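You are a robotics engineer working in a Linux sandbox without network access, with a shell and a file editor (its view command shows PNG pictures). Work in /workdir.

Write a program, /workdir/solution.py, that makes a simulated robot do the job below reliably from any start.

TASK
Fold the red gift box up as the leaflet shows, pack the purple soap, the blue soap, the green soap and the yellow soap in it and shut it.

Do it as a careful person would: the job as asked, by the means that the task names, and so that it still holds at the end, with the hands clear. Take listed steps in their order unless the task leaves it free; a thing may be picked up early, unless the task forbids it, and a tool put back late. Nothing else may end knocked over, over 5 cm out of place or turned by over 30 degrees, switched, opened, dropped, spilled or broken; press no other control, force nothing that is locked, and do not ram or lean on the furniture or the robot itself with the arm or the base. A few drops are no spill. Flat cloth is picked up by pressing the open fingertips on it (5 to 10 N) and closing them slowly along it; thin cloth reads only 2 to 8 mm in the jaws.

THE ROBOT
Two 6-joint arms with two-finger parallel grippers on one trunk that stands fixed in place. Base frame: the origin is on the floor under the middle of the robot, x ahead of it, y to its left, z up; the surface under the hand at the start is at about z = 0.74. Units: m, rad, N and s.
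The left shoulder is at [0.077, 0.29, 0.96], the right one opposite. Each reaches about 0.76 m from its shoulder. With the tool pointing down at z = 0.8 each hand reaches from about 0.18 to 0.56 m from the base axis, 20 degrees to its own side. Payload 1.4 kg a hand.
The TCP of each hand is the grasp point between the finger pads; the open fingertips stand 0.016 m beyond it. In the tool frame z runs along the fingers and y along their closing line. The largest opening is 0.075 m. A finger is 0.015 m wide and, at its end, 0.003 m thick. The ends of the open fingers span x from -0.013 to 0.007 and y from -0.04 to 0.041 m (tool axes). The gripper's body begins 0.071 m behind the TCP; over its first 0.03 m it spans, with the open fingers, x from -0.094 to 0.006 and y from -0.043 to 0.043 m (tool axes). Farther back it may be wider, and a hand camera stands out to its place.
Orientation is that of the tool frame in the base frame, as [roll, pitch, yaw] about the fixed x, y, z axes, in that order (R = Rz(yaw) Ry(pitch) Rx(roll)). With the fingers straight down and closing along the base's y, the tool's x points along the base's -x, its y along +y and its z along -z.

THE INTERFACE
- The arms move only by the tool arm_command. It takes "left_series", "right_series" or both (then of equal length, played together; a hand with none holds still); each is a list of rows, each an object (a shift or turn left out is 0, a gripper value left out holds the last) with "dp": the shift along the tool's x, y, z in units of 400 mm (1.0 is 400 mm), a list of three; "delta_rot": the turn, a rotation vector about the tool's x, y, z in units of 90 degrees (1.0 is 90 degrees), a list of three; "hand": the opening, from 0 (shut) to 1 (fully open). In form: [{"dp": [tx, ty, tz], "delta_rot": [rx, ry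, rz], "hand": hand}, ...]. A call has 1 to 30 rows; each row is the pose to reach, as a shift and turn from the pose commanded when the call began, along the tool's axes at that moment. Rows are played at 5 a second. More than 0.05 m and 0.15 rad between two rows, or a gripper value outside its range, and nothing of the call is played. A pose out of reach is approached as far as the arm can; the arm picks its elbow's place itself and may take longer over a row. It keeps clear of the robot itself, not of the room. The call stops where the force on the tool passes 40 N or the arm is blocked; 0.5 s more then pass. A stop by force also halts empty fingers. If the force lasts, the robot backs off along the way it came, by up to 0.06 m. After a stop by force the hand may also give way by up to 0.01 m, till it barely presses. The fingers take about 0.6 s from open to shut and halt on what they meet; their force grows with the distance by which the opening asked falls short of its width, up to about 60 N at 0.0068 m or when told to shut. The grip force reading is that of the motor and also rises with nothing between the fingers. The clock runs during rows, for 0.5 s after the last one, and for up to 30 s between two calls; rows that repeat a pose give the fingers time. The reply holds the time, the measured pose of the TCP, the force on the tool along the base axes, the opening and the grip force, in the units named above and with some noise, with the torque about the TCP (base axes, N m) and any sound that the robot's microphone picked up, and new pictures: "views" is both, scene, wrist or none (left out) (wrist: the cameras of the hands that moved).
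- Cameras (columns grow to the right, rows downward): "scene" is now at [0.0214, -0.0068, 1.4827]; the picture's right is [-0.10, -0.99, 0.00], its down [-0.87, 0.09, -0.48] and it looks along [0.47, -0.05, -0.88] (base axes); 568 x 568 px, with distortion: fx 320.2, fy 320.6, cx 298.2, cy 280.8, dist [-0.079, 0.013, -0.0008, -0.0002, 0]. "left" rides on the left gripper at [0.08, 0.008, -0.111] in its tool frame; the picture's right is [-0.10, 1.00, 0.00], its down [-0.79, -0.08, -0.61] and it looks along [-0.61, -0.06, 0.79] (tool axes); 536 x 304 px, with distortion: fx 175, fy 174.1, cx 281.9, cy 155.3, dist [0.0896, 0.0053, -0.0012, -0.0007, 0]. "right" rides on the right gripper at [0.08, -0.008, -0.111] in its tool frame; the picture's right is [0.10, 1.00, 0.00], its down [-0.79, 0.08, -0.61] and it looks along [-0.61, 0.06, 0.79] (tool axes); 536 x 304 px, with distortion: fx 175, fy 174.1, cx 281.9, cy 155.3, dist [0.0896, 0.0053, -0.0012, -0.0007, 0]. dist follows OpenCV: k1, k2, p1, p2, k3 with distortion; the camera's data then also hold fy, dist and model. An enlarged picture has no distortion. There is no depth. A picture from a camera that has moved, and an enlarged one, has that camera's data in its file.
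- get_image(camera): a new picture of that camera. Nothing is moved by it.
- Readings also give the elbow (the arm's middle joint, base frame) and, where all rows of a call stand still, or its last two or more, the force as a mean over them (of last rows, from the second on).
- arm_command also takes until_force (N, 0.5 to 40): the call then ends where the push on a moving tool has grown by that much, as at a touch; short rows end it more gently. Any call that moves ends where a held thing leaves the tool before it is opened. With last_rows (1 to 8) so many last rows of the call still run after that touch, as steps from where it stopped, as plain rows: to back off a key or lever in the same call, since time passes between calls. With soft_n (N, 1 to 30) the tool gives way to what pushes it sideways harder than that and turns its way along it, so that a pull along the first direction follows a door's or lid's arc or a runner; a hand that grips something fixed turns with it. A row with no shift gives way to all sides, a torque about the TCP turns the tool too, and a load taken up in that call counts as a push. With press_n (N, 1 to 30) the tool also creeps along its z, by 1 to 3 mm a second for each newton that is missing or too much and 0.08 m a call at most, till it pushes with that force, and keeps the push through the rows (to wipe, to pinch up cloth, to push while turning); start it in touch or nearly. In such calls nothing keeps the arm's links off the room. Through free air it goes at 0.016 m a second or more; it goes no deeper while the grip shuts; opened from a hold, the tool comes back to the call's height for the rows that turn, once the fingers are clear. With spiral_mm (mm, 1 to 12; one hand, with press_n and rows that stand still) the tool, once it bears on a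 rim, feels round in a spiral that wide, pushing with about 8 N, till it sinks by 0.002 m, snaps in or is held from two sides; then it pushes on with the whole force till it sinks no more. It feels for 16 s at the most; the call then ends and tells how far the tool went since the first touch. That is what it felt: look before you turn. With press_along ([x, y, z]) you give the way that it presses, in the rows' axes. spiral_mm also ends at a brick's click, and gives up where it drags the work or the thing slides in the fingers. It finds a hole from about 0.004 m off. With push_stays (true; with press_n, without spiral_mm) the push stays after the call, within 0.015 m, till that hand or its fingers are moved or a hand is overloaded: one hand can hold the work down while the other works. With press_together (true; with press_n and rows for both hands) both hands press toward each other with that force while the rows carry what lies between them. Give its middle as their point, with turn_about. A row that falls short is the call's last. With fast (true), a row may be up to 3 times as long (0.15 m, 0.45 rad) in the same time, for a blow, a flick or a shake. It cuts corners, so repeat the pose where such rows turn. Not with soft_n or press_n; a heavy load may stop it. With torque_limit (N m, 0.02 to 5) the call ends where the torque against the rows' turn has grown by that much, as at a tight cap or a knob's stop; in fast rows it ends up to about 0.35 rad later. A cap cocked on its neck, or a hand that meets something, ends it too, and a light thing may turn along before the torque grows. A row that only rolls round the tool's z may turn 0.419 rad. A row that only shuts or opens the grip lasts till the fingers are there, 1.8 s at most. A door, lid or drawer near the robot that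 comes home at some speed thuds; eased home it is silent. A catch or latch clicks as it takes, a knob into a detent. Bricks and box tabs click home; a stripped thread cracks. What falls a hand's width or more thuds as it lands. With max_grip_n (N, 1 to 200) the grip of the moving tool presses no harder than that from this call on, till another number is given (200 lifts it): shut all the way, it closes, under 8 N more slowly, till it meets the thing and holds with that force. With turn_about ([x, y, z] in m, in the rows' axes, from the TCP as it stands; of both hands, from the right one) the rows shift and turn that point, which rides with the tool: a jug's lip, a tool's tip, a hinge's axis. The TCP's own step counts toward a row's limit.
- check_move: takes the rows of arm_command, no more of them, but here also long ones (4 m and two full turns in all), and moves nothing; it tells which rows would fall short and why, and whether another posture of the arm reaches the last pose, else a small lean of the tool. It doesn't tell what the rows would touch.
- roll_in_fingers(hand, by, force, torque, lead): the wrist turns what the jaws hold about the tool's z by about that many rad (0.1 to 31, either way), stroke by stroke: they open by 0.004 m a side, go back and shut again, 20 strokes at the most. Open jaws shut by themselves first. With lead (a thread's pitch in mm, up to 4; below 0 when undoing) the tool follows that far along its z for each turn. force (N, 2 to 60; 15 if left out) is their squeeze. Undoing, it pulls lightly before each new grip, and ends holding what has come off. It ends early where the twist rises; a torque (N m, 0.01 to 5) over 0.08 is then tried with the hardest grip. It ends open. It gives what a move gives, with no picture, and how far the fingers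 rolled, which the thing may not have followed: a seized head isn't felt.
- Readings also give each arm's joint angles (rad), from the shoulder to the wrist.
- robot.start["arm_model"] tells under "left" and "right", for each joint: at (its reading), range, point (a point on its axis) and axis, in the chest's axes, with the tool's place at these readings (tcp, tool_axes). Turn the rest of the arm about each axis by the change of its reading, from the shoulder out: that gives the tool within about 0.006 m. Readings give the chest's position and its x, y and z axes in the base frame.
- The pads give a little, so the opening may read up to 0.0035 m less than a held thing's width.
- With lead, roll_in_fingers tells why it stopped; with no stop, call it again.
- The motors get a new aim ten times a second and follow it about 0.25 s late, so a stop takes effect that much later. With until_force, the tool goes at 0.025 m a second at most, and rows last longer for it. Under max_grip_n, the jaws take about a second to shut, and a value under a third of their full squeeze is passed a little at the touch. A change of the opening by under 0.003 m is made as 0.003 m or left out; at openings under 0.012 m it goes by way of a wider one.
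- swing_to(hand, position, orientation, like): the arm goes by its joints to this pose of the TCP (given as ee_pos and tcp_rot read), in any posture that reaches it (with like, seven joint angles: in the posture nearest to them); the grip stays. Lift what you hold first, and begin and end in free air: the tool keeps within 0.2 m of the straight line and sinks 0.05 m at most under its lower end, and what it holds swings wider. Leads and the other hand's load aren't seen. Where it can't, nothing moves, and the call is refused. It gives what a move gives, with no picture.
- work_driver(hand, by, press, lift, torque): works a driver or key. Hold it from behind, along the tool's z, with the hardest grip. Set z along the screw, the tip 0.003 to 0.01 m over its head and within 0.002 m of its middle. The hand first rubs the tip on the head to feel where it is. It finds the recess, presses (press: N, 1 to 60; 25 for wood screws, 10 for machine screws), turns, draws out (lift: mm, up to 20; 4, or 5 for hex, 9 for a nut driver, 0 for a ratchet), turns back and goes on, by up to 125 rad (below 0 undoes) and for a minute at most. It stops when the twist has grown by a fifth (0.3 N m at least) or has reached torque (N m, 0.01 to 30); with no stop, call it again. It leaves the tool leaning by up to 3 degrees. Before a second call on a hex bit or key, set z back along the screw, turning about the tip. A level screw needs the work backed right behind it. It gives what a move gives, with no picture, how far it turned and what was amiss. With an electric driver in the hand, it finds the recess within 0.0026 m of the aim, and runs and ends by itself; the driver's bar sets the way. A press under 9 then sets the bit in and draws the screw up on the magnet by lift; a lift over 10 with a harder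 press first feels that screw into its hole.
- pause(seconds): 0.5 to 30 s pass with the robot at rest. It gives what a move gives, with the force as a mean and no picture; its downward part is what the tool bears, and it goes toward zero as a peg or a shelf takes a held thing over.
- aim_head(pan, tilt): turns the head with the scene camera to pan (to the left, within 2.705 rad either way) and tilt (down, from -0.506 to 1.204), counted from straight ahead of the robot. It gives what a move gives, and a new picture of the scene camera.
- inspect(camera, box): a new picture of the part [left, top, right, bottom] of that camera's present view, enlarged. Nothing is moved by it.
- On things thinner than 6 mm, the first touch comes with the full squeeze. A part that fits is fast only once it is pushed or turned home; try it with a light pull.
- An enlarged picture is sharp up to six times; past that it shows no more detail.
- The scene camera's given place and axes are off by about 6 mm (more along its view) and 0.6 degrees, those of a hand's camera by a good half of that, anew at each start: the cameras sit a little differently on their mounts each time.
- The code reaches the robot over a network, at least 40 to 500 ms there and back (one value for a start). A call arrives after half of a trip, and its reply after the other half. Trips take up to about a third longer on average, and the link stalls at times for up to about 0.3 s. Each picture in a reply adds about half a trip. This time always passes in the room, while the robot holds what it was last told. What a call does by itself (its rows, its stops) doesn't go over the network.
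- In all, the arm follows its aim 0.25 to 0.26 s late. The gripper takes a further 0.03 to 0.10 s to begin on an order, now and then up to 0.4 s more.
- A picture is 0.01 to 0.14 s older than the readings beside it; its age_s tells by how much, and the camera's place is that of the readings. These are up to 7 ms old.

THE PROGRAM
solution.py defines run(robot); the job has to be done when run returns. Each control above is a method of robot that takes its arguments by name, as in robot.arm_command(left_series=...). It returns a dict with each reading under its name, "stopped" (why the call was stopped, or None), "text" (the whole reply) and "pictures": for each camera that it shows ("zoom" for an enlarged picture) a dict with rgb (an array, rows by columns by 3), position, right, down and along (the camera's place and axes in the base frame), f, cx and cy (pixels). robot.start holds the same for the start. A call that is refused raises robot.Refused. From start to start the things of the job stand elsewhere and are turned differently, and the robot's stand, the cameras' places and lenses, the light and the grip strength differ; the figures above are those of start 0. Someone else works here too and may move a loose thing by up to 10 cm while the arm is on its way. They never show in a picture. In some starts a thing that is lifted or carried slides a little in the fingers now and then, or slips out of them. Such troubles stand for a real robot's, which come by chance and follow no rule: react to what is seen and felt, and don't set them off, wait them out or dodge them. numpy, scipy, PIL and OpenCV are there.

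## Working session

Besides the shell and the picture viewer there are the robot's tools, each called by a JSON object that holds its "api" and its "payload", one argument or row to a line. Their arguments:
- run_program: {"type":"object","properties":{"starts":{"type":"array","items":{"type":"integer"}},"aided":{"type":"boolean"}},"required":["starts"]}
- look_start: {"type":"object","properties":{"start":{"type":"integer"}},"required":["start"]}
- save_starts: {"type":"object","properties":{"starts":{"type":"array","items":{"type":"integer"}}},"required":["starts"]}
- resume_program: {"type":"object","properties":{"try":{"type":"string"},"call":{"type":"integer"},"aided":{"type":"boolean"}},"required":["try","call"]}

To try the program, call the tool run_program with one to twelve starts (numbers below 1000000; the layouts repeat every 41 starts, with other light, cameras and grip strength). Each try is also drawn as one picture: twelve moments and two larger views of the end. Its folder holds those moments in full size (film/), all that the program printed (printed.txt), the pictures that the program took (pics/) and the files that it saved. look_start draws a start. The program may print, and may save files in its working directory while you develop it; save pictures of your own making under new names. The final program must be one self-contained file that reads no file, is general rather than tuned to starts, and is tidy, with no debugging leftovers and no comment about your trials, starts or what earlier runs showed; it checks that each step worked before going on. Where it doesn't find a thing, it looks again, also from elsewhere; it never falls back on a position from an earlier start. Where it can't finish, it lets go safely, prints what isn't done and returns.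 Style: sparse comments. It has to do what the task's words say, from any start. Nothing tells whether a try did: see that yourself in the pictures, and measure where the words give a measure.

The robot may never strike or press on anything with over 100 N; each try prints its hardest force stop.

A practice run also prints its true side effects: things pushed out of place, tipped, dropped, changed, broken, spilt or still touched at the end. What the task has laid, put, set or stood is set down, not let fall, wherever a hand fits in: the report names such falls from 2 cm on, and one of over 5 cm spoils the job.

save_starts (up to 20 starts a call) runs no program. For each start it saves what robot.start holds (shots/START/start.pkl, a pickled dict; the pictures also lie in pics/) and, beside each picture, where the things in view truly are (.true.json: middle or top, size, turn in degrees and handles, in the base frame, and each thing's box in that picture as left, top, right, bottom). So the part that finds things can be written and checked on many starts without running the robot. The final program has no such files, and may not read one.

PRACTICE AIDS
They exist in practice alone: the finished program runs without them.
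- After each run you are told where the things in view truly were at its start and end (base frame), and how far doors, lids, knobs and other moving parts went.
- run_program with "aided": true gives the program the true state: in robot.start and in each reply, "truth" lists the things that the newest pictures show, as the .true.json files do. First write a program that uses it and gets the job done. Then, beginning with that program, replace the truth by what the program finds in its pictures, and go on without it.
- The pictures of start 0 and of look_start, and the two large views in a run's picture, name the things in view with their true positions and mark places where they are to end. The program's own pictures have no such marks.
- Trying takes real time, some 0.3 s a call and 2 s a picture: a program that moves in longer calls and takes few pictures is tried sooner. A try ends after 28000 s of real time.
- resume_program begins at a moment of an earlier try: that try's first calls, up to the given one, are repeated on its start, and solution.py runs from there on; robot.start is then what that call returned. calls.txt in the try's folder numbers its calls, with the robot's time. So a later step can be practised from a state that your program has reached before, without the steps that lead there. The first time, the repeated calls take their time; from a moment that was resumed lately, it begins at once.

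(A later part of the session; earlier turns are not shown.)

```bash
cd /workdir && cat src/k_fold.py src/m_main.py
```

```text
class Stroke:
    """Plays one way of a path for each hand; the first hand leads. The readings tell how far its soft arm lags,
    and its force is adjusted to that."""

    def __init__(self, rig, place, *parts):
        self.rig, (self.hand, self.work, _) = rig, parts[0]
        self.helpers = [who for who, _, _ in parts[1:]]
        self.poses = {who: place @ path.poses[way] for who, path, way in parts}
        self.loads = {who: loads_at(place, path.loads[way]) for who, path, way in parts}
        self.openings = {who: path.openings for who, path, _ in parts}
        self.stops = {row for _, path, _ in parts for row in (*path.marks, *path.steered, *path.grips)}
        self.done, self.extra, self.grip = 1, np.zeros(3), 200

    def get_set(self):
        for who in self.helpers + [self.hand]:
            if not self.rig.travel(who, self.poses[who][0], self.openings[who][0]):
                raise Stopped

    def miss(self, hand=None):
        return (self.poses[hand or self.hand][self.done - 1] - self.rig.where(hand or self.hand))[:3, 3]

    def advance(self, end):
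        pushing = self.loads[self.hand].any(1)
        lasting = np.cumprod(pushing[self.done:end])[:, None]
        rows = {}
        for who in self.poses:
            poses, loads, openings = (v[who][self.done:end] for v in (self.poses, self.loads, self.openings))
            extra = self.extra * lasting * (1 if who == self.hand else -LEVEL)
            rows[who] = list(zip(self.rig.loaded(who, poses, loads[:, :3] + extra, loads[:, 3:]), openings))
        self.grip = self.work.grips.get(self.done, self.grip)
        if not self.rig.play(rows, max_grip_n=self.grip):
            raise Stopped
        self.done, self.extra = end, self.extra * lasting[-1]
        for who in self.helpers:
            if np.linalg.norm(self.miss(who)[:2]) > (0.012 if self.loads[who][end - 1, 2] else 0.03):
                raise Stopped

    def repeat(self):
        self.done -= 1
        self.advance(self.done + 1)

    def bear(self, hand):
        """Lifts or lowers a hand a little that doesn't bear down as hard as it should. Gives the excess force."""
        wanted = -self.loads[hand][self.done - 1, 2]
        excess = (self.rig.reply[hand + "_force"][2] - wanted - 2) * (wanted > 3)
        self.rig.trim[hand] += UP * (excess - np.clip(excess, -2, 2)) / 4500
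        return excess

    def steer(self, tolerance):
        end, axes = self.done, self.work.steered[self.done]
        push = self.loads[self.hand][end - 1, :3] * axes
        for attempt in range(4):
            miss = self.miss() * axes
            if not push.any() and (np.linalg.norm(miss) > 0.018 or self.rig.reply[self.hand + "_force"][2] > 22):
                raise Stopped
            if push.any():
                self.extra += 0.8 * self.rig.force_for(self.hand, self.poses[self.hand][end - 1], miss)
                self.extra *= 8 / max(8, np.linalg.norm(self.extra))
            else:
                self.rig.trim[self.hand] = np.clip(self.rig.trim[self.hand] + 0.8 * miss, -0.015, 0.015)
            lag = miss @ unit(push) if push.any() else 2 * np.linalg.norm(miss)
            if attempt == 3 and lag > 0.014:
                raise Stopped
            if attempt == 3 or lag < tolerance:
                return
            self.repeat()

    def latch(self):
        """The other hand bears down on the double wall, and the leading one then pinches its tabs into their slots."""
        rig, helper, opening, T = self.rig, self.helpers[0], self.rig.opening[self.hand], self.rig.aim(self.hand)

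        def pinch():
            for height, slide in ((0, 0), (0.004, -0.009), (0.004, -0.009)):
                if not rig.clicks:
                    high, low = shifted(T, height * UP), shifted(T, slide * UP)
                    rig.play({self.hand: [(high, opening)] * 2 + [(high, opening - 0.0038)] * 4
                              + [(low, opening - 0.0038)] * 3 + [(low, opening)] * 3 + [T]})

        for across, force in ((0, 27), (-4, 30), (4, 30), (-8, 30), (0, 32), (8, 32)):
            if not rig.clicks:
                start = shifted(self.poses[helper][self.done], across * MM * rig.box.T[:3, 1])
                press(rig, helper, start, force, meanwhile=pinch)
        self.done += 2
        rig.travel(helper, self.poses[helper][self.done])

    def play(self, last=None):
        work, last = self.work, last or len(self.work.boxes)
        while self.done < last:
            self.advance(min(stop for stop in (*self.stops, last) if stop > self.done))
            for who in self.helpers * 3:
                if self.bear(who) > -7:
                    break
                self.repeat()
            mark, miss = work.marks.get(self.done), self.miss()
            if (mark == "held" and np.linalg.norm(miss[:2]) > 0.016) or (mark == "press" and miss[2] > 0.011):
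                raise Stopped
            if mark == "table":
                self.poses[self.hand] = shifted(self.poses[self.hand], -np.clip(miss[2], -0.008, 0.008) * UP)
            if mark == "press":
                self.bear(self.hand)
            if mark == "latch":
                self.latch()
            if self.done in work.steered:
                self.steer(0.002 if mark == "deepest" else 0.008)


def perform(rig, job, hand, way, helpers_way):
    """Plays a job with both hands, unless the box has moved by the time they are ready."""
    stroke = Stroke(rig, rig.box.place, (hand, job.work, way), (OTHER[hand], job.helper, helpers_way))
    rig.clicks = 0
    try:
        stroke.get_set()
        if box_still_there(rig):
            stroke.play()
            rig.box = rig.box.but(job.after)
    except Stopped:
        rig.back_off(hand, OTHER[hand])


def press(rig, hand, start, force, shift=0 * UP, friction=0.4, meanwhile=None):
    """Shut fingertips bear down on a thing, and draw it along the table if a shift is given."""
    path, end = Path(np.zeros(1)), shifted(start, shift)

    def row(T, height=0, force=(0, 0, 0), **more):
        path.add(shifted(T, height * UP)[None], 0, None, force, **more)

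    row(start, 0.022)
    row(start, 0.012)
    row(start, 0.005, steer=EVERY_WAY)
    row(start, 0, -0.4 * force * UP, mark="press", times=2)
    for share in (0.6, 0.8):
        row(start, 0, -share * force * UP)
    row(start, 0, -force * UP, mark="press", times=2)
    down = len(path.poses)
    if shift.any():
        pull = force * (friction * unit(shift) - UP)
        for i, T in enumerate(between(start, end, 0.012)):
            row(T, 0, pull, mark="press" if i % 4 == 3 else None)
        row(end, 0, pull, mark="deepest", steer=LEVEL)
    row(end, 0, -force * UP)
    for height in (0, 0.012, 0.022):
        row(end, height)
    stroke = Stroke(rig, np.eye(4), (hand, path.stack(), 0))
    try:
        stroke.get_set()
        stroke.play(down)
        if meanwhile:
            meanwhile()
        stroke.play()
    except Stopped:
        rig.back_off(hand)


def drag_box(rig, goal):
    """Draws the empty box toward the goal by its base, without turning it."""
    shift = goal[:3, 3] - rig.box.place[:3, 3]
    spots = rig.rng.uniform(-1, 1, (800, 1)) * 0.04 * unit(shift) + rig.box.point(0, 0, 3)
    poses = resting(spots, leaning(rig.rng, len(spots), 45))
    options = []
    for hand in SIDE:
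        merit = np.minimum(*(rig.merit(hand, shifted(poses, d), 0, touching=True) for d in (0 * shift, shift)))
        value = np.where(merit > 0, np.minimum(merit, 12) - lean_of(poses) / 8, -99)
        options.append((value.max(), hand, np.argmax(value)))
    value, hand, k = max(options)
    if value < -90 or rig.inside():
        return False
    press(rig, hand, poses[k], 11, shift)
    rig.box = rig.box.but(T=shifted(rig.box.T, shift))
    return True


def ways_between(start, goal, bulge):
    """Ways for the box to slide, with the turn made evenly, earlier or later."""
    d = gap(start, goal)
    n = int(max((np.linalg.norm(d[:3]) + 2 * np.linalg.norm(bulge)) / 0.02, abs(d[5]) / 0.07)) + 4
    t = np.linspace(0, 1, n)
    return [pose(start[:3, 3] + np.outer(shift, d[:3]) + np.outer(np.sin(np.pi * t), bulge),
                 turn(np.outer(spin, d[3:])) @ start[:3, :3])
            for shift, spin in ((t, t), (t, t ** 3), (t ** 3, t), (t ** 0.4, t ** 4), (t ** 4, t ** 0.4))]


def way_for_box(room, box, goal, soaps):
    """The clearest of those ways and its clearance."""
    rim = rim_of(box.but(T=HOME))
    blocks = room.fixtures + list(soaps)

    def clearance(way):
        P = np.array([apply(T, rim) for T in way[1:]])
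        return min(0.015, distances(P, blocks).min(), distances(P, ROBOT_BLOCKS[1:]).min() - 0.015,
                   room.depth(way[1:, :3, 3]).min() - 0.065)

    ways = ways_between(box.place, goal, np.zeros(3))
    spare = list(map(clearance, ways))
    if max(spare) < 0.004 < clearance(ways[0][-2:]):
        for depth in (-0.035, 0.035, -0.07, 0.07):
            ways += ways_between(box.place, goal, depth * room.edge[:3, 0])
        spare += [min(0.008, clearance(way)) for way in ways[len(spare):]]
    return ways[np.argmax(spare)], max(spare)


def wall_grips(box):
    """Ways to take the box at HOME by an upright wall."""
    grips, likings = [], []
    flip, tilt, along = every((1, -1), TILTS, (-0.04, 0, 0.04))
    for name in ("side+", "side-", "front") if folded(box, "inner") else ("side+", "side-"):
        if 55 < box.angles[name] < 110:
            F = box.but(T=HOME).frames[name]
            R = frame(-F[:3, 0], flip[:, None] * F[:3, 1]) @ turn(tilt[:, None] * DEG * EY)
            height = 0.027 + 0.007 * np.abs(np.sin(tilt * DEG))
            grips.append(pose(apply(F, np.c_[height, along, 0 * along + 0.0034 * (name == "front")]), R))
            likings.append(-np.abs(tilt) / 15 - np.abs(along) * 20)
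    return np.concatenate(grips), np.concatenate(likings)


def tow_box(rig, goal):
    """Takes the box by a wall and slides it as far toward the goal as one hand can."""
    way = way_for_box(rig.room, rig.box, goal, rig.room.soap_blocks(rig.inside()))[0]
    grips, liking = wall_grips(rig.box)
    options = []
    for hand in SIDE:
        merit = rig.merit(hand, shifted(way[0] @ grips, 0.04 * UP), 0.03)
        for n, place in enumerate(way):
            box = rig.box.but(T=place @ HOME)
            merit = np.minimum(merit, rig.merit(hand, place @ grips, 0.025, box, False, rig.inside() if n else (), True) + 3)
            value = np.where(merit > 2, np.minimum(merit, 10) + liking + 40 * n / len(way), -99)
            options.append((value.max(), hand, np.argmax(value), n))
    value, hand, k, n = max(options)
    if value < -90 or n < 1:
        return False
    first, last = way[0] @ grips[k], way[n] @ grips[k]
    rig.travel(hand, shifted(first, 0.04 * UP), 0.025)
    if box_still_there(rig):
        rows = [shifted(first, 0.02 * UP), first, first] + [(first, 0)] * 3 + list(way[1:n + 1] @ grips[k])
        rows += [last] * 2 + [(last, 0.022)] * 3 + [shifted(last, 0.02 * UP), shifted(last, 0.045 * UP)]
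        if not rig.play({hand: rows}):
            rig.back_off(hand)
        rig.note(rig.box.but(T=way[n] @ HOME))
    rig.stand_aside(hand)
    return True


def move_box(rig, goal):
    """Tells whether a hand could move it at all."""
    lag = np.zeros(6)
    for attempt in range(4):
        aim = nudged(goal, lag)
        if not ((can_turn(rig.box) and tow_box(rig, aim)) or drag_box(rig, aim)):
            return attempt > 0
        expected = rig.box.place
        see_box(rig)
        d = gap(rig.box.place, goal)
        if np.linalg.norm(d[:2]) < 0.012 and (abs(d[5]) < 4 * DEG or not can_turn(rig.box)):
            break
        lag = np.clip(gap(rig.box.place, expected) * [1, 1, 0, 0, 0, 0.2], -0.02, 0.02) * [1, 1, 0, 0, 0, 5]
    return True


def nominal_jobs():
    box, jobs = Box(HOME), {}
    for name, make in MAKERS.items():
        while not folded(box, name):
            jobs[name] = make(box, name, np.random.default_rng(0))
            box = box.but(jobs[name].after)
    return jobs


def plan_places(rig, jobs, free_order=False):
    """Goes through the jobs in thought, as if the soaps were not there. Gives for each job the box before it
    and the points that the box and the fingers will pass."""
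    box, plan, names = rig.box, {}, list(jobs)
    while names:
        pair = [name for name in names[:1 + free_order] if name[:-1] == names[0][:-1]]
        ways = {name: best_way(rig, jobs[name], box.place, thorough=True) for name in pair}
        name, passed = next((name for name in pair if ways[name][0] >= GOOD), None), []
        if name is None:
            value, place, name = -99, None, names[0]
            for first in pair:
                if value < GOOD:
                    order = sorted(names, key=lambda name: name != first)
                    option = find_place(rig, [jobs[name] for name in order], box)
                    if option[0] > value:
                        (value, place), name = option, first
            if place is not None:
                passed += [box.but(T=T @ HOME).footprint() for T in way_for_box(rig.room, box, place, ())[0]]
                box = box.but(T=place @ HOME)
                ways[name] = best_way(rig, jobs[name], place, thorough=True)
        job, (_, hand, way, helpers_way) = jobs[name], ways[name]
        for path, k in ((job.work, way), (job.helper, helpers_way)) if hand else ():
            passed.append(hand_spheres(box.place @ path.poses[k], path.openings).reshape(-1, 3))
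        passed = np.concatenate(passed + [box.footprint()])
        plan[name], box = (box, passed[passed[:, 2] < TABLE + 0.04]), box.but(job.after)
        names.remove(name)
    return plan
ENOUGH = {"side": 80, "front ear": 68, "front": 22, "back ear": 89, "wing": 88, "flap": 52, "back": 19}
MAKERS = {name: make for make, names in STAGES for name in names}


def folded(box, name, tries=0):
    angles = box.angles
    if name == "inner":
        return angles["front"] > 80 and angles["rim"] + angles["inner"] > 150
    if name == "lid":
        return angles["back"] + angles["lid"] >= 23 - 2 * min(tries, 3)
    if name == "shut":
        return angles["back"] > 80 and angles["back"] + angles["lid"] > 173
    return angles[name] >= ENOUGH[name.rstrip("+-")] - 3 * min(tries, 3)


def make_way(rig, plan, names):
    """Moves the soaps out of the way of these jobs."""
    if names != ["shut"]:
        later = np.concatenate([plan[name][1] for name in names[:-1]])
        clear_the_table(rig, plan[names[0]][1], later, plan["shut"][0].but(T=plan["back"][0].T))


def better_place(rig, jobs, planned, least):
    """A place to which the box can slide past the soaps, and where the first of these jobs scores at least so."""
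    soaps = rig.room.soap_blocks(rig.inside())

    def better(place):
        return (place is not None and np.abs(gap(place, rig.box.place) * [1, 1, 0, 0, 0, 0.2]).max() > 0.012
                and way_for_box(rig.room, rig.box, place, soaps)[1] >= 0.003
                and best_way(rig, jobs[0], place, soaps, True)[0] >= least)

    if better(planned):
        return planned
    place = find_place(rig, jobs, rig.box, soaps)[1]
    return place if better(place) else None


def get_ready(rig, name, jobs, plan, seed):
    """Moves the box, or else the soaps, if the job can't be done well as things stand. Returns the job."""
    ahead = list(plan)[list(plan).index(name):]
    for least in (GOOD, GOOD - 2, GOOD - 3, GOOD - 6, GOOD - 9, GOOD - 13):
        job = MAKERS[name](rig.box.but(T=HOME), name, np.random.default_rng(seed))
        coming = {**{name: jobs[name] for name in ahead}, name: job}
        if name == "shut" or not in_the_way(rig, rig.box.footprint(), 0.005):
            score = best_way(rig, job, rig.box.place, rig.room.soap_blocks(rig.inside()), True)[0]
            if score >= least:
                return job
            place = better_place(rig, list(coming.values()), plan[name][0].place, max(least - 1, score + 2))
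            if place is not None and move_box(rig, place):
                continue
        plan.update(plan_places(rig, coming))
        make_way(rig, plan, ahead)
    raise Failed(f"there is no way to fold the {name}")


def fold(rig, name, jobs, plan):
    tried = []
    while not folded(rig.box, name, len(tried)):
        if len(tried) == 9:
            raise Failed(f"the {name} does not stay folded")
        job = get_ready(rig, name, jobs, plan, len(tried))
        for R in tried:
            job.work.liking -= 2 * np.exp(-((job.work.attitudes() - R) ** 2).sum((1, 2)) / 0.3)
        _, hand, way, helpers_way = best_way(rig, job, rig.box.place, rig.room.soap_blocks(rig.inside()), True)
        earlier = {name: rig.box.angles[name] for name in job.after}
        if hand:
            perform(rig, job, hand, way, helpers_way)
        look(rig, earlier)
        if folded(rig.box, "inner") or (rig.clicks and rig.box.angles["front"] > 78):
            rig.box = rig.box.but(LATCHED)
        tried.append(job.work.attitudes()[way])


def do_the_job(rig):
    survey(rig)
    look(rig)
    for hand in SIDE:
        calibrate(rig, hand)
    jobs = nominal_jobs()
    plan = plan_places(rig, jobs, True)
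    make_way(rig, plan, list(plan))
    for name in list(plan)[:-1]:
        fold(rig, name, jobs, plan)
    pack(rig)
    fold(rig, "shut", jobs, plan)


def run(robot):
    rig = Rig(robot)
    try:
        do_the_job(rig)
        print("The box is folded, packed and shut.")
    except (Failed, robot.Refused) as trouble:
        print(f"Not done: {trouble}.")
        rig.back_off(*SIDE)
```

```bash
cd /workdir && sed -n 285,322p src/h_strokes.py; cat src/g_rig.py; cat src/j_eyes.py
```

```text
    now = np.array([box.angles[n] for n in names])
    way = np.array([(0, 0, 0), (1, 1, 1), (2, 2, 2), (4, 4, 4), (8, 8, 7), (12, 13, 10), (18, 20, 12), (27, 26, 12),
                    (42, 30, 11), (57, 32, 10), (72, 32, 10), (84, 32, 10)])
    way = list(way + np.linspace(1, 0, len(way))[:, None] * (now if now @ [2, 1, 1] > 9 else [0, 7, 4]))
    work = lever(box, names, 44.6, way, lambda angle: 0.12, ((15, 0), (8, 0), (8, -15)), (-18, 0, 18), rng, 4)
    return Job(work, pin(work, (-42, -10), (42, 70), 17, rng), names, {"front": 40, "rim": 6, "inner": 13})


LATCHED = {"front": 89.4, "rim": 85, "inner": 95, "front ear+": 90, "front ear-": 90, "side+": 89, "side-": 89}
# Three angles, how far from its crease the inner wall is touched, the opening and the push.
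ROLL = [(0, 0, 0, 34, 60, 0), (64, 0, 0, 34, 60, 1), (86, 4, 30, 34, 60, 2), (88, 6, 56, 33, 60, 3),
        (88, 8, 78, 33, 60, 3.5), (88, 10, 94, 33, 58, 4), (88, 11, 108, 34, 55, 4), (88, 12, 120, 35, 48, 4),
        (89, 15, 128, 36, 42, 4), (90, 22, 130, 37, 35, 4), (90, 32, 130, 37, 28, 4)]


def curled(box):
    return box.angles["rim"] + box.angles["inner"] > 80


def roll_front(box, name, rng):
    """The inner finger rolls the wall's top over the ears; then both fingers take the double wall."""
    names = ["front", "rim", "inner"]
    flip, lean, tilt, along = every((1, -1), (-8, 0, 10), TILTS, (-46, -23, 0, 23, 46))
    path = Path(-np.abs(lean) / 8 - np.interp(np.abs(tilt), [0, 20, 30, 40], [0, 1.2, 5, 9]))
    now = np.minimum([box.angles[n] for n in names], [82, 46, 70])
    way = ROLL
    if curled(box):
        # Rolled before, the wall is stood up by the outer finger.
        way = [(*row[:4], opening, row[5]) for row, opening in zip(way[6:], (37, 33, 30, 27, 23))]
        for share in np.linspace(0, 1, 5):
            X = box.but({"front": now[0] + (85 - now[0]) * share})
            R, across, down, rise = astride(-EY, 0.8 * (88 - X.angles["front"]), tilt, flip)
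            at = apply(X.frames["front"], MM * np.c_[48 + 0 * along, along, -1.5 + 0 * along])
            T = pose(at + 0.009 * down - across * 0.02 + rise, R)
            if not share:
                path.add(shifted(T, 0.04 * UP - 0.02 * EY), 0.05, X, times=3)
                path.add(shifted(T, 0.012 * UP - 0.006 * EY), 0.05, X, times=2, steer=EVERY_WAY)
            path.add(T, 0.04, X, 2.5 * share * X.frames["front"][:3, 2], at)
class Rig:
    """Moves the hands to true poses and keeps them clear of the room."""

    def __init__(self, robot):
        self.robot, self.reply = robot, robot.start
        self.arm = {hand: Arm(hand, robot.start) for hand in SIDE}
        self.asked = {hand: self.arm[hand].read(robot.start) for hand in SIDE}
        self.opening = {hand: robot.start[hand + "_opening"] for hand in SIDE}
        self.trim = {hand: np.zeros(3) for hand in SIDE}
        self.room, self.box, self.clicks, self.halted = Room(), None, 0, set()
        self.white = {camera: white_of(picture) for camera, picture in robot.start["pictures"].items()}
        self.scene, self.skew, self.last_look = None, np.eye(4), None
        self.rng = np.random.default_rng(0)

    def call(self, name, **arguments):
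        reply = getattr(self.robot, name)(**arguments)
        if "left_ee_pos" in reply:
            self.reply = reply
        self.clicks += reply["text"].count("click")
        return reply

    def inside(self):
        return [name for name, T in self.room.soaps.items() if in_tray(self.box, T)]

    def note(self, box):
        """Notes how the box stands now; the soaps in it have gone along."""
        for name in self.inside():
            self.room.soaps[name] = box.T @ inv(self.box.T) @ self.room.soaps[name]
        self.box = box

    def where(self, hand):
        """A load bends the joints further than their readings show."""
        arm = self.arm[hand]
        read = arm.read(self.reply)
        bent = joints(hand, self.asked[hand]) - joints(hand, read)
        return arm.at(arm.solve(arm.true(read)) - UNSEEN_GIVE * bent)

    def aim(self, hand):
        return shifted(self.arm[hand].true(self.asked[hand]), -self.trim[hand])

    def posture(self, hand):
        return self.arm[hand].solve(self.where(hand))

    def width(self, hand):
        return self.reply[hand + "_opening"]

    def body(self, hand):
        return spheres(hand, self.posture(hand), self.width(hand))

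    def balls(self):
        return np.concatenate([np.c_[self.body(hand), RADII] for hand in SIDE])

    def loaded(self, hand, T, force, torque=(0, 0, 0)):
        """The pose to ask for so that the soft arm, standing at T, exerts this force and torque."""
        q = self.arm[hand].solve(T)
        return self.arm[hand].at(q + give(hand, q, np.concatenate(np.broadcast_arrays(force, torque), -1)))

    def force_for(self, hand, T, shift):
        """The change of force that moves the fingertips so far."""
        return np.linalg.solve((self.loaded(hand, T, 0.1 * np.eye(3)) - self.loaded(hand, T, 0 * UP))[:, :3, 3], 0.1 * shift)

    def rows(self, hand, steps):
        start, out = self.asked[hand] @ inv(TIP), []
        for T, opening in steps:
            step = inv(start) @ T @ inv(TIP)
            out.append({"dp": (step[:3, 3] / 0.4).tolist(), "delta_rot": (rotvec(step) / (np.pi / 2)).tolist(),
                        "hand": float(np.clip(opening / JAWS, 0, 1))})
        return out

    def play(self, paths, **options):
        """Plays lists of poses, or of (pose, opening), for one hand or both. Tells whether all went through."""
        steps = {hand: [(self.asked[hand], self.opening[hand])] for hand in paths}
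        for row in zip(*paths.values()):
            goals = {hand: item if isinstance(item, tuple) else (item, steps[hand][-1][1])
                     for hand, item in zip(paths, row)}
            ways = {hand: gap(steps[hand][-1][0], self.arm[hand].order(shifted(T, self.trim[hand])))
                    for hand, (T, _) in goals.items()}
            n = int(max(max(np.linalg.norm(d[:3]) / 0.046, np.linalg.norm(d[3:]) / 0.145) for d in ways.values())) + 1
            for hand, d in ways.items():
                steps[hand] += [(nudged(steps[hand][-1][0], d * (i + 1) / n), goals[hand][1]) for i in range(n)]
        first, tries = 1, 0
        while first < max(map(len, steps.values())):
            part = {hand: steps[hand][first:first + 30] for hand in paths}
            leads = {hand: between(self.asked[hand], part[hand][0][0], 0.047, 0.147) for hand in paths}
            extra = max(map(len, leads.values())) - 1
            for hand in paths:
                lead = [leads[hand][min(i, len(leads[hand]) - 1)] for i in range(extra)]
                part[hand] = ([(T, part[hand][0][1]) for T in lead] + part[hand])[:30]
            reply = self.call("arm_command", **{h + "_series": self.rows(h, part[h]) for h in paths}, **options)
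            cut = reply["stopped"] or "out of reach" in reply["text"] or "now the measured" in reply["text"]
            for hand in paths:
                self.asked[hand], self.opening[hand] = part[hand][-1]
                if cut:
                    self.asked[hand] = self.arm[hand].read(reply)
                    self.halted.add(hand)
            slip = re.search(r"row (\d+) [^\n]*held thing left", reply["text"])
            if slip and tries < 4:
                first, tries = first + max(0, int(slip[1]) - 1 - extra), tries + 1
            elif cut:
                return False
            else:
                first += 30 - extra
        return True

    def move(self, hand, T, opening=None, step=0.04, rest=0, **options):
        opening = self.opening[hand] if opening is None else opening
        path = between(self.aim(hand), T, step, min(step * 5, 0.14)) + [T] * rest
        return self.play({hand: [(T, opening) for T in path]}, **options)

    def merit(self, hand, poses, opening, box=None, alone=False, without=(), touching=False):
        """Millimetres of room to spare for each pose."""
        q = self.arm[hand].solve(poses)
        merit = leeway(self.arm[hand].asked(q))
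        able = merit > 0
        if not able.any():
            return merit
        others = [] if alone else [self.body(OTHER[hand])]
        spare = self.room.clearance(spheres(hand, q[able], opening), box or self.box, others, without, touching)
        merit[able] = np.minimum(merit[able], spare / MM)
        return merit

    def travel(self, hand, T, opening=None):
        """Goes to T by a clear way, and notes how far the arm sags there."""
        opening = self.opening[hand] if opening is None else opening
        arm, other = self.arm[hand], self.body(OTHER[hand])
        if hand in self.halted:
            # After a stop, only a reading in free air tells what the arm is now told.
            self.asked[hand], self.trim[hand] = arm.read(self.reply), np.zeros(3)
            self.halted.remove(hand)
        widest = max(opening, self.width(hand))
        start, goal = arm.solve(self.aim(hand)), arm.solve(T)

        def spare(q):
            P = spheres(hand, q, widest)
            ahead = dot(P[:, N_HAND + 2] - P[:, -1], unit(P[:, -1] - [0.06, 0.3 * SIDE[hand], 0.96]))
            return np.minimum(self.room.clearance(P, self.box, [other]), ahead - 0.06)

        for margin in (0.02, 0.008, 0.0):
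            way = find_way(start, goal, spare, margin, self.rng)
            if way:
                break
        else:
            raise Failed(f"there is no clear way for the {hand} hand")
        self.trim[hand] *= UP
        arrived = self.play({hand: [(pose, opening) for pose in poses_along(arm, way, 0.045)]})
        if arrived:
            self.trim[hand] = np.clip(self.trim[hand] + (T - self.where(hand))[:3, 3], -0.012, 0.012) * UP
        return arrived

    def stand_aside(self, *hands):
        """Takes the hands where they hide least of the work from the head's camera."""
        sights = np.concatenate([self.box.corners()] + [np.tile(T[:3, 3], (5, 1)) for T in self.room.soaps.values()])
        for hand in hands or sorted(SIDE, key=lambda hand: -self.where(hand)[2, 3]):
            way, reach, z = every(np.arange(-10, 100, 15) * DEG, (0.16, 0.22, 0.28), (0.95, 1.02, 1.09))
            out = np.c_[np.cos(way), SIDE[hand] * np.sin(way), 0 * way]
            poses = pose([0.06, 0.3 * SIDE[hand], 0] + out * reach[:, None] + UP * z[:, None], frame(-UP, -out))
            q = self.arm[hand].solve(poses)
            hides = [hidden(self.scene.T[:3, 3], sights, np.c_[P, RADII + 0.03]).mean() for P in spheres(hand, q, JAWS)]
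            merit = self.merit(hand, poses, JAWS)
            value = np.minimum(merit, 15) - 200 * (merit < 2) - 100 * np.array(hides) - 9 * (np.abs(way) < 0.3)
            best = np.argmax(value - 4 * np.abs(q - self.posture(hand)).max(1))
            if np.abs(q[best] - self.posture(hand)).max() > 0.1:
                self.travel(hand, poses[best])

    def back_off(self, *hands):
        """Lets go and lifts the hands straight up from wherever they have got to."""
        for hand in hands:
            T = self.where(hand)
            opening = min(JAWS, self.width(hand) + 0.012) if self.width(hand) > 0.002 else 0
            self.play({hand: [(T, opening)] * 3 + [shifted(backed(T, d), 2 * d * UP) for d in (0.005, 0.012, 0.02)]},
                      max_grip_n=200)
def view_of(rig, camera, picture=None):
    picture = picture or rig.call("get_image", camera=camera)["pictures"][camera]
    T = rig.arm[camera].camera(rig.arm[camera].read(rig.reply)) if camera in SIDE else camera_pose(picture) @ rig.skew
    return View(picture, T, rig.white[camera], rig.balls()).cover(*rig.room.leaflet)


def close_view(rig, P):
    """An enlarged picture of these points from the head's camera."""
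    pixels = rig.scene.project(P)
    low, high = pixels.min(0), pixels.max(0)
    half = np.clip((high - low).max() / 2 + 18, 48, rig.scene.size.min() / 2)
    middle = np.clip((low + high) / 2, half, rig.scene.size - half)
    reply = rig.call("inspect", camera="scene", box=np.r_[middle - half, middle + half].astype(int).tolist())
    return view_of(rig, "scene", reply["pictures"]["zoom"])


def survey(rig):
    """Finds the blank, the table and the leaflet, and sets the head's camera right by the blank."""
    for hand in SIDE:
        for way in (rig.posture(hand)[0], -1.4):
            rig.travel(hand, rig.arm[hand].at([way, -0.45, 1.8, 1.42, np.pi / 2, 0]))
    pan, tilt = rig.robot.start["head pan, tilt"]
    for swing in (0, 0.45, -0.45, 0.9, -0.9):
        if swing:
            rig.call("aim_head", pan=pan + swing, tilt=tilt)
        rig.scene = view_of(rig, "scene")
        match = red_in(rig.scene)
        box = fit_box(match, search_box(rig.scene, Box(HOME), np.arange(72) * 5 * DEG), {}, (8, 4, 2, 1))
        if match.misfit(match.drawings(box)) < 0.3:
            break
    else:
        raise Failed("the red gift box is not to be seen")
    view = close_view(rig, box.corners())
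    rig.skew = inv(view.T) @ fit_camera(view, box, 0.008, 0.01, (4, 2, 1, 1))[0]
    rig.box, rig.scene.T, room = box, rig.scene.T @ rig.skew, rig.room
    foot = find_leaflet(rig.scene, box, room, find_table(rig.scene, box, room))
    room.leaflet = [leaflet_block(foot, 0.02)]
    # The table stands in a corner of the room; its right end may be out of sight.
    right = min(room.ends[0] - 0.05, room.ends[1] - 1.29)
    room.fixtures = [leaflet_block(foot, 0.2), (room.edge @ pose([room.deep + 0.1, 0, 0]), np.array([0.1, 2, 2])),
                     (room.edge @ pose([0, right - 0.1, 0]), np.array([2, 0.1, 2]))]


def see_box(rig, earlier=()):
    """Looks where the box is now, and how the panels stand whose earlier angles are given."""
    known = rig.box
    for swing in (3, 9, 36, 36):
        rig.stand_aside()
        before = rig.box
        framed = np.r_[before.corners(), before.but(earlier).corners()]
        view = close_view(rig, framed)
        rig.last_look = framed, view.red + 1 - view.free
        box, misfit = find_box(view.cover(*rig.room.soap_blocks()), before, earlier)
        if misfit > 0.45:
            box = search_box(view_of(rig, "scene"), known, np.arange(-swing, swing + 1) * 5 * DEG)
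            earlier = {**{name: known.angles[name] for name in ("back", "lid") if known.angles["lid"] > 3}, **dict(earlier)}
        rig.note(box)
        if misfit <= 0.45 and np.abs(gap(before.T, box.T)[:2]).max() < 0.025:
            return
    if misfit > 0.45:
        raise Failed("the box is not to be seen as it should stand")


def box_still_there(rig):
    """Whether no red shows where the last look at the box found none."""
    framed, red = rig.last_look
    new = (close_view(rig, framed).red > 0.8) & (cv2.dilate(np.float32(red), np.ones((5, 5))) < 0.3)
    return cv2.morphologyEx(np.uint8(new), cv2.MORPH_OPEN, np.ones((3, 3))).sum() < 150


def views_of_soaps(rig, missing):
    """Views that may show the missing soaps: where they were last, the whole table, and then from the hands."""
    room = rig.room
    if room.soaps:
        yield close_view(rig, np.concatenate([block_points(T, SOAP) for T in room.soaps.values()]))
    unseen = PLAN[::8, ::8].reshape(-1, 3)
    unseen = unseen[(room.depth(unseen) > 0) & (distances(unseen, room.fixtures) > 0.02)]
    for hand in (None, "left", "right", "left", "right"):
        if hand:
            spots = np.array([room.soaps[name][:3, 3] for name in missing if name in room.soaps] or unseen)
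            poses, share = looks_at(rig, hand, spots, [0.35, 0, TABLE + 0.17], [0.25, 0.5, 0.06])
            if not len(poses) or not rig.travel(hand, poses[np.argmax(share + rig.rng.uniform(0, 0.2, len(share)))], JAWS):
                continue
            yield view_of(rig, hand)
            rig.stand_aside(hand)
        view = view_of(rig, "scene")
        spots = [T[:3, 3] for T, _ in (find_soap(view, name, rig.box, room) for name in missing) if T is not None]
        if spots:
            yield close_view(rig, np.concatenate([block_points(pose(p), SOAP) for p in spots]))


def see_soaps(rig):
    missing, best = set(HUES), {}
    for count, view in enumerate(views_of_soaps(rig, missing)):
        for name in sorted(missing):
            T, misfit = find_soap(view, name, rig.box, rig.room)
            if misfit < best.get(name, np.inf):
                rig.room.soaps[name], best[name] = T, misfit
            if best.get(name, np.inf) < 0.12 + 0.3 * count:
                missing.remove(name)
        if not missing:
            break
    if missing - set(best):
        raise Failed(f"the {min(missing - set(best))} soap is not to be seen")


def look(rig, earlier=()):
    see_box(rig, earlier)
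    if not rig.inside() or rig.box.angles["back"] + rig.box.angles["lid"] < 85:
        see_soaps(rig)


def soap_offset(rig, name, hand):
    """The small move that takes the soap from where it was seen to where the hand's camera has it; or None."""
    T, view = rig.room.soaps[name], view_of(rig, hand)
    if view.at(view.toward(T[:3, 3], rig.box).free, block_points(T, SOAP / 2, 4)[None]).mean() < 0.4:
        return np.eye(4)
    seen, misfit = find_soap(view, name, rig.box, rig.room, T[:3, 3])
    if seen is None or np.linalg.norm(gap(T, seen)[:2]) > 0.022:
        return None
    # The picture doesn't tell how far off the hand is along the line of sight.
    d, sight = gap(T, seen), unit(T[:3, 3] - view.T[:3, 3])
    shift = d[:3] - (d[:3] @ sight) * sight
    return shifted(slid(T, [0, 0, wrap(d[5], np.pi)]), shift) @ inv(T) if misfit < 0.12 else np.eye(4)


def looks_at(rig, hand, P, middle, spread):
    """Free poses of a hand over the table, and the share of these points that its camera takes in from each."""
    arm, view = rig.arm[hand], view_of(rig, hand)
    poses = pose(middle + rig.rng.uniform(-1, 1, (2500, 3)) * spread, leaning(rig.rng, 2500, 50))
    poses = poses[rig.merit(hand, poses, JAWS) > 20]
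    pixels = np.array([view.project(P, T @ arm.mount) for T in poses]).reshape(len(poses), len(P), 2)
    return poses, (view.inside(pixels) & ~((pixels[..., 1] > 130) & (np.abs(pixels[..., 0] - 280) < 140))).mean(1)


def viewpoints(rig, hand, count):
    """Postures as unlike each other as can be from which the hand's camera sees much of the blank."""
    poses, share = looks_at(rig, hand, rim_of(rig.box), rig.box.point(0, 0, 120), [0.16, 0.2, 0.05])
    poses = poses[share > min(0.45, 0.7 * share.max())]
    Q = rig.arm[hand].solve(poses)
    chosen = [np.argmin(np.abs(Q - rig.posture(hand)).max(1))]
    while len(chosen) < count:
        chosen.append(np.argmax(np.linalg.norm((Q[:, None] - Q[chosen]) * [2, 2, 1, 1, 1, 0.6], axis=-1).min(1)))
    tour = chosen[:1]
    while len(tour) < len(set(chosen)):
        tour.append(min(set(chosen) - set(tour), key=lambda k: np.abs(Q[k] - Q[tour[-1]]).max()))
    return poses[tour]


def calibrate(rig, hand):
    """Learns an arm's errors from how its camera sees the blank."""
    arm = rig.arm[hand]
    for attempt in range(3):
        arm.views, arm.errors = [], 0 * arm.errors
        for T in viewpoints(rig, hand, 10):
            rig.travel(hand, T, JAWS)
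            view = view_of(rig, hand).cover(*rig.room.soap_blocks())
            seen, doubt = fit_camera(view, rig.box, 0.015, 0.06, (16, 16, 8, 8, 4, 2))
            if doubt < 0.002:
                arm.learn(arm.read(rig.reply), seen)
        rig.stand_aside(hand)
        if not box_still_there(rig):
            look(rig)
        elif len(arm.views) > 4:
            return
    raise Failed(f"the {hand} hand's camera does not show the blank well")
```

```bash
cd /workdir && cat src/l_soap.py; cat dev/lg.sh
```

```text
SPOTS = [(x, y) for y in (39, -26) for x in (-40, 40)]
OPEN_FOR_SOAP, SHUT_ON_SOAP, OFF_SOAP = 0.07, 0.03, 0.053


def soap_grips(alongs=(-0.026, -0.02, -0.011, 0, 0.011, 0.02, 0.026)):
    """Poses of a hand in a soap's axes; the jaws close across its width."""
    flip, tilt, along = every((0, 180), range(-56, 57, 7), alongs)
    R = turn(flip[:, None] * DEG * UP) @ turn(tilt[:, None] * DEG * EY) @ np.diag([-1.0, 1, -1])
    height = -0.005 + 0.007 * np.abs(np.sin(tilt * DEG))
    return pose(np.c_[along, 0 * along, height], R), -np.abs(tilt) / 14 - np.abs(along) * 100


def stances(T, rolls, pitches=(0,)):
    """A soap at T, also tipped a little with one edge still down."""
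    roll, pitch = every(rolls, pitches) * DEG
    R = turn(roll[:, None] * EX) @ turn(pitch[:, None] * EY)
    return T @ pose(UP * (np.abs(R[:, 2]) @ SOAP / 2 - SOAP[2] / 2)[:, None], R), -(np.abs(roll) + np.abs(pitch)) * 12


def opening_for(rig, name):
    return OFF_SOAP + 0.005 if name in rig.inside() else OPEN_FOR_SOAP


def soap_points(T):
    return apply(T, every((-0.5, -0.17, 0.17, 0.5), (-0.5, 0, 0.5), (-0.5,)).T * SOAP)


def lowest_way(rig, name, hand, postures, grip):
    """The hand's poses by way of these postures, each as low as is clear; or None."""
    arm = rig.arm[hand]
    counts = np.abs(np.diff(postures, axis=0)).max(1) / 0.1 + np.linalg.norm(np.diff(arm.at(postures)[:, :3, 3], axis=0), axis=1) / 0.025
    poses = arm.at(np.concatenate([np.linspace(a, b, int(n) + 3) for a, b, n in zip(postures, postures[1:], counts)]))
    under = np.array([soap_points(T) for T in poses @ inv(grip)])
    drop = UP * (TABLE - under[..., 2].min(1))[:, None]
    poses, under = shifted(poses, drop), under + drop[:, None]
    if rig.room.depth(under.mean(1)).min() < 0.03:
        return None
    blocks = rig.box.blocks() + rig.room.soap_blocks([name]) + rig.room.fixtures
    heights = np.full(len(poses), np.inf)
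    for height in (0.015, 0.036, 0.066, 0.085):
        todo = np.flatnonzero(np.isinf(heights))
        todo = todo[distances(under[todo] + height * UP, blocks).min(1) > 0.012 + 0.013 * (height < 0.03)] if len(todo) else todo
        if len(todo):
            heights[todo[rig.merit(hand, shifted(poses[todo], height * UP), SOAP[1], without=[name]) > 1]] = height
    if np.isinf(heights).any():
        return None
    heights = np.max([np.pad(heights, 2, "edge")[i:i + len(heights)] for i in range(5)], 0)
    return shifted(poses, heights[:, None] * UP)


def low_way(rig, name, hand, first, last, grip):
    """The lowest way from above the soap to above its goal: straight, or round what stands between."""
    a, b = rig.arm[hand].solve(np.array([first, last]))
    middle, aside = rig.arm[hand].at((a + b) / 2), np.cross(UP, unit(gap(first, last)[:3] + 1e-6))
    vias = [[]] + [[rig.arm[hand].solve(shifted(middle, d * aside))] for d in (0.06, -0.06, 0.12, -0.12, 0.19, -0.19)]
    ways = [lowest_way(rig, name, hand, np.array([a, *via, b]), grip) for via in vias]
    return min((way for way in ways if way is not None), key=lambda way: (way[:, 2, 3] - first[2, 3]).sum(), default=None)


def any_way(rig, name, hand, first, last, grip):
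    """A way over the table that may rise higher."""
    arm, room, other = rig.arm[hand], rig.room, rig.body(OTHER[hand])
    blocks = [TOP] + rig.box.blocks() + room.soap_blocks([name]) + room.fixtures

    def spare(q):
        P = np.array([soap_points(T) for T in arm.at(q) @ inv(grip)])
        return np.minimum.reduce([room.clearance(spheres(hand, q, SOAP[1]), rig.box, [other], [name]),
                                  distances(P, blocks).min(1) - 0.012, room.depth(P.mean(1)) - 0.02])

    ends = arm.solve(shifted(np.array([first, last]), 0.04 * UP))
    way = spare(ends).min() > 0 and leeway(arm.asked(ends)).min() > 0 and find_way(*ends, spare, 0.005, rig.rng)
    return np.array([arm.at(ends[0])] + poses_along(arm, way, 0.03)) if way else None


def plan_carry(rig, name, start, goals, likings):
    """The best way to take a soap to one of these poses: the hand, its poses on the way and the goal."""
    grips, liking = soap_grips()
    starts, start_liking = stances(start, (0, -11, 11))
    options = []
    for hand in SIDE:
        merit = rig.merit(hand, starts[:, None] @ grips, opening_for(rig, name), without=[name], touching=True)
        value = np.where(merit > 0, np.minimum(merit, 8) + start_liking[:, None] + liking, -99)
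        mine = []
        for g in np.argsort(-value.max(0))[:max(24, 6000 // len(goals))]:
            s = np.argmax(value[:, g])
            if value[s, g] < -90:
                break
            merit = rig.merit(hand, goals @ grips[g], OFF_SOAP, without=[name], touching=True)
            total = np.where(merit > 0, np.minimum(merit, 8) + likings + value[s, g], -99)
            mine += [(total[k], hand, g, s, k) for k in np.argsort(-total)[:2] if total[k] > -90]
        options += sorted(mine, reverse=True)[:14]
    options.sort(reverse=True)
    for find, (_, hand, g, s, k) in [(low_way, option) for option in options] + [(any_way, option) for option in options[:4]]:
        first, last = starts[s] @ grips[g], goals[k] @ grips[g]
        way = find(rig, name, hand, first, last, grips[g])
        if way is not None:
            return hand, first, way, last, goals[k]
    return None


def take(rig, name, hand, first):
    """Looks at the soap from close by, feels with open fingers what it lies on, and grips it. Gives the hand's pose."""
    rig.travel(hand, shifted(first, 0.05 * UP), opening_for(rig, name))
    offset = soap_offset(rig, name, hand)
    if offset is None:
        return None
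    first = offset @ first
    floor = shifted(first, -0.005 * UP)
    if not rig.play({hand: between(rig.aim(hand), floor, 0.013) + [rig.loaded(hand, floor, -2 * UP)] * 2}):
        return None
    first = shifted(first, np.clip((rig.where(hand) - floor)[2, 3], -0.008, 0.025) * UP)
    return first if rig.play({hand: [first] + [(first, SHUT_ON_SOAP)] * 4}) else None


def carry(rig, name, hand, first, way, last, goal):
    def holding():
        return SOAP[1] - 0.007 < rig.width(hand) < SOAP[1] + 0.008

    taken = take(rig, name, hand, first)
    done = taken is not None and holding()
    if done:
        across = between(taken, shifted(way[0], max(0, (taken - first)[2, 3]) * UP), 0.015) + list(way[1:])
        lower = between(way[-1], shifted(last, 0.001 * UP), 0.012) + [last]
        done = all(rig.play({hand: rows}) and holding() for rows in (across, lower))
    if done:
        rig.play({hand: [(last, OFF_SOAP)] * 4 + between(last, shifted(last, 0.07 * UP), 0.02)})
        rig.room.soaps[name] = level(goal, TABLE + 2 * HALF_CARD * in_tray(rig.box, goal))
    else:
        if holding():
            rig.move(hand, shifted(rig.where(hand), -0.08 * UP), step=0.008, until_force=12)
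        rig.back_off(hand)
    look(rig)


def packed(box, T):
    """Whether a soap lies flat in the tray and leaves room for the wings and the flap."""
    P = apply(inv(box.T), soap_points(T)) / MM
    return np.abs(P[:, 0]).max() < 82 and P[:, 1].min() > -64 and P[:, 1].max() < 83 and P[:, 2].max() < 8


def packing_hand(box):
    """The hand on the side away from the lid."""
    return min(SIDE, key=lambda hand: SIDE[hand] * box.T[1, 1])


def table_spots(rig, name, passed, hand):
    """Poses on the table near a hand that are clear of the other soaps and of these points."""
    room, shoulder = rig.room, np.array([0.06, 0.3 * SIDE[hand], TABLE])
    middle = apply(inv(room.edge), shoulder)[1]
    depth, along, yaw = every(np.arange(0.042, 0.42, 0.02), middle + np.arange(-0.6, 0.6, 0.02), (0, 25, -25, 90))
    P = apply(room.edge, np.c_[depth, along, 0 * depth + SOAP[2] / 2])
    x, y, _ = (P - shoulder).T
    near = (np.hypot(x, y) < np.where(yaw < 90, 0.675, 0.5)) & (P[:, 0] > 0.26) & (distances(P, room.fixtures) > 0.08)
    spots = pose(P, turn((np.arctan2(y, x) + yaw * DEG)[:, None] * UP))[near & (room.depth(P) > 0.04)]
    P = np.array([soap_points(T) for T in spots])
    clear = cKDTree(passed[:, :2]).query(P[..., :2], distance_upper_bound=0.1)[0].min(1) > 0.02
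    return spots[clear & (distances(P, room.soap_blocks([name])).min(1) > 0.027)]


def ease(rig, hand, spots, box, grips=None):
    """How well a hand could take a soap from each of these poses, were the other soaps gone."""
    grips, liking = grips or soap_grips((-0.011, 0.011))
    merit = rig.merit(hand, spots[:, None] @ grips, OPEN_FOR_SOAP, box, True, HUES, True)
    return np.where(merit > 0, np.minimum(merit, 8) + liking + 5, 0).max(1)


def set_down_at(rig, name, spots, liking):
    order = np.argsort(-liking - rig.rng.uniform(0, 1, len(liking)))
    for some in (order[:100], rig.rng.permutation(order[100:])[:150]):
        goals = np.concatenate([spots[some], spots[some] @ pose(R=turn(np.pi * UP))])
        plan = len(some) and plan_carry(rig, name, rig.room.soaps[name], goals, np.tile(liking[some], 2))
        if plan:
            carry(rig, name, *plan)
            return True
    return False


def hooks(T, way, rng):
    """Poses in which the shut fingers lie over the soap's edge, so that they can draw it this way."""
    back = -way @ T[:3, :3]
    axis = np.argmax(np.abs(back[:2]) / SOAP[:2] ** 0.5)
    edge = np.clip(back * SOAP[axis] / 2 / abs(back[axis]), 0.009 - SOAP / 2, SOAP / 2 - 0.009)
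    edge[axis] = np.sign(back[axis]) * SOAP[axis] / 2
    out = np.sign(back[axis]) * np.eye(3)[axis]
    R = leaning(rng, 6000, 68)
    R = R[(lean_of(R) > 40) & (R[:, :, 2] @ out > 0.4)]
    P = SHUT_FINGERS @ np.swapaxes(R, 1, 2)
    rows = np.arange(len(R))
    lowest = P[rows, np.argmin(P[..., 2], 1)]
    behind = (lowest @ out)[:, None] - P @ out - 0.009
    k = np.argmin(np.where(behind > 0, P[..., 2], 1), 1)
    good = (behind[rows, k] < 0.004) & (P[rows, k, 2] - lowest[:, 2] > 0.0028)
    return T @ pose(edge + UP * SOAP[2] / 2 - P[rows, k], R)[good]


def draw_nearer(rig, name):
    """Draws a soap that no hand can take hold of toward one of them."""
    T, room = rig.room.soaps[name], rig.room
    blocks = rig.box.blocks() + room.soap_blocks([name]) + room.fixtures
    options = []
    for hand, angle in itertools.product(SIDE, range(-45, 46, 15)):
        shoulder = unit([0.06 - T[0, 3], 0.3 * SIDE[hand] - T[1, 3], 0])
        way = turn(angle * DEG * UP) @ shoulder
        lengths = np.arange(0.01, 0.085, 0.01)
        P = soap_points(T) + UP * 0.003 + lengths[:, None, None] * way
        free = (distances(P, blocks).min(1) > np.minimum(lengths / 2, 0.012)) & (room.depth(P).min(1) > 0.015)
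        shift = 0.01 * np.cumprod(free).sum() * way
        if shift @ shoulder > 0.018:
            poses = hooks(T, way, rig.rng)
            merit = np.minimum(*(rig.merit(hand, shifted(poses, d), 0, without=[name]) for d in (0 * shift, shift)))
            value = np.where(merit > 0, np.minimum(merit, 6) - lean_of(poses) / 5, -99)
            gain = shift @ shoulder * 100 + 3 * (hand == packing_hand(rig.box))
            options += [(value[k] + gain, hand, poses[k], shift) for k in np.argsort(-value)[:1] if value[k] > -90]
    if not options:
        return False
    _, hand, start, shift = max(options, key=lambda option: option[0])
    press(rig, hand, start, 3, shift, 1.1)
    room.soaps[name] = shifted(T, shift)
    look(rig)
    return True


def park(rig, name, passed, box):
    """Takes a soap to a spot clear of these points, from which it can be fetched when the box stands so."""
    spots = table_spots(rig, name, passed, packing_hand(box))
    value = ease(rig, packing_hand(box), spots, box)
    spots, value = spots[value > 4], value[value > 4]
    blocked = (np.linalg.norm(spots[:, None, :2, 3] - spots[:, :2, 3], axis=-1) < 0.08).sum(1)
    return set_down_at(rig, name, spots, value - 7 * blocked / max(len(spots), 1))


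def fetch(rig, name, passed):
    """Brings a soap that is hard to reach better within reach of the packing hand."""
    hand = packing_hand(rig.box)
    now = ease(rig, hand, rig.room.soaps[name][None], rig.box)[0]
    if now > 9.5:
        return False
    spots = table_spots(rig, name, passed, hand)
    value = ease(rig, hand, spots, rig.box)
    return set_down_at(rig, name, spots[value > now + 2], value[value > now + 2]) or (now < 7 and draw_nearer(rig, name))


def loose_soaps(rig):
    names = [name for name, T in rig.room.soaps.items() if not (folded(rig.box, "back") and in_tray(rig.box, T))]
    return sorted(names, key=lambda name: rig.room.soaps[name][0, 3])


def in_the_way(rig, points, margin):
    tree = cKDTree(points[:, :2])
    return [name for name in loose_soaps(rig)
            if tree.query(soap_points(rig.room.soaps[name])[:, :2])[0].min() < margin]


def clear_the_table(rig, now, later, box):
    """Moves the soaps out of the way of what comes now, and if it can be, of all that comes later too."""
    for _ in range(14):
        far = [name for name in loose_soaps(rig) if ease(rig, packing_hand(box), rig.room.soaps[name][None], box)[0] < 3]
        if not (any(any(park(rig, name, later, box) for name in group) or any(fetch(rig, name, now) for name in group)
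                    for group in (far, in_the_way(rig, later, 0.011)))
                or any(park(rig, name, now, rig.box) for name in in_the_way(rig, now, 0.011))):
            return


def free_spots(rig, name):
    """Poses in the tray that are clear of the other soaps, with how much they are liked."""
    box, goals, likings = rig.box, [np.zeros((0, 4, 4))], [[]]
    for (x, y), flip in itertools.product(SPOTS, (0, np.pi)):
        T = pose(box.point(x, y, 3) + UP * SOAP[2] / 2, box.T[:3, :3] @ turn(flip * UP))
        if distances(soap_points(T) + 0.005 * UP, rig.room.soap_blocks([name])).min() > 0.002:
            poses, liking = stances(T, (0, -12, 12), (0, -9, 9, -18, 18))
            goals.append(poses)
            likings.append(liking)
    return np.concatenate(goals), np.concatenate(likings)


def pack_one(rig, name):
    goals, likings = free_spots(rig, name)
    plan = len(goals) and plan_carry(rig, name, rig.room.soaps[name], goals, likings)
    if plan:
        carry(rig, name, *plan)
    return bool(plan)


def hand_on(rig, name):
    """Takes a soap to a spot from which fewer moves bring it into the tray."""
    grips, liking = soap_grips((-0.011, 0.011))
    spots = np.concatenate([rig.rng.permutation(table_spots(rig, name, rig.box.footprint(), hand))[:400] for hand in SIDE])
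    spots = spots[np.linalg.norm(spots[:, :2, 3] - rig.room.soaps[name][:2, 3], axis=1) > 0.03]
    starts, ends = (np.array([rig.merit(hand, poses[:, None] @ grips, opening, None, True, [name], True) for hand in SIDE])
                    for poses, opening in ((spots, OPEN_FOR_SOAP), (free_spots(rig, name)[0], OFF_SOAP)))
    for moves in (1, 2):
        ends = ends.max(1, keepdims=True, initial=0)
        value = np.where((starts > 3) & (ends > 0.5), np.minimum(starts, 8) + np.minimum(ends, 5) + liking, 0).max((0, 2))
        if set_down_at(rig, name, spots[value > 2], value[value > 2]):
            return True
        ends = starts[:, value > 2]
    return False


def make_room(rig, names):
    """Moves the box to where one of these soaps can be put in, or else anywhere away from them."""
    room, (grips, _) = rig.room, soap_grips()
    places, cost = places_around(room, rig.box, True)
    inside, corners = inv(rig.box.place) @ free_spots(rig, names[0])[0][::4], rim_of(rig.box.but(T=HOME))
    options = []
    for k in np.argsort(cost + rig.rng.uniform(0, 1.5, len(cost))):
        box = rig.box.but(T=places[k] @ HOME)
        if (cost[k] > 0.7 and box_fits(room, corners, places[k]) > 10
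                and way_for_box(room, rig.box, places[k], room.soap_blocks(rig.inside()))[1] > 0.003):
            merit = [np.minimum(*(rig.merit(hand, poses[:, None] @ grips, OPEN_FOR_SOAP, box, True, HUES, True).max(0, initial=0)
                                  for poses in (np.array([room.soaps[name] for name in names]), places[k] @ inside)))
                     for hand in SIDE]
            options.append((min(np.max(merit), 5) - cost[k] / 2, k))
        if len(options) > 60:
            break
    if options:
        move_box(rig, places[max(options)[1]])


def pack(rig):
    """Puts the soaps in one by one. Those out of reach are brought nearer; if that doesn't help, the box is moved."""
    for to_go in range(len(HUES), 0, -1):
        for attempt in range(14):
            names = [name for name in HUES if not packed(rig.box, rig.room.soaps[name])]
            if len(names) < to_go:
                break
            names = list(np.roll(names, -(attempt // 2)))
            ways = (pack_one,) if attempt % 5 == 4 else (pack_one, hand_on, draw_nearer)
            if not any(way(rig, name) for way in ways for name in names):
                make_room(rig, names)
        else:
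            raise Failed("the soaps are not all in the box")
#!/bin/bash
# dev/lg.sh RUN FROM TO : condensed log between call numbers
awk -v a=$2 -v b=$3 '{n=0; if ($1 ~ /^[0-9]+$/) n=$1; else if ($1=="CK"||$1=="box"||$1=="!") n=$2; if (n>0) cur=n} cur>=a && cur<=b' /workdir/runs/$1*/log.txt | grep -v "^## VIS" | sed 's/ x\[0 0 0\]//; s/ L\[0 0 0\]//; s/ t=[0-9]* clock=[0-9]*//; s/^ *//; s/  */ /g; s/ t-\?[01]\b//g; s/ d \[ \?-\?[01]\. -\?[01]\.\]//; s/(the readings.*//; s/front [0-9/]* rim [0-9/]* inner [0-9/]* side+ [0-9/]* fe+ [89][0-9/]* //' | cut -c1-${4:-190}
```

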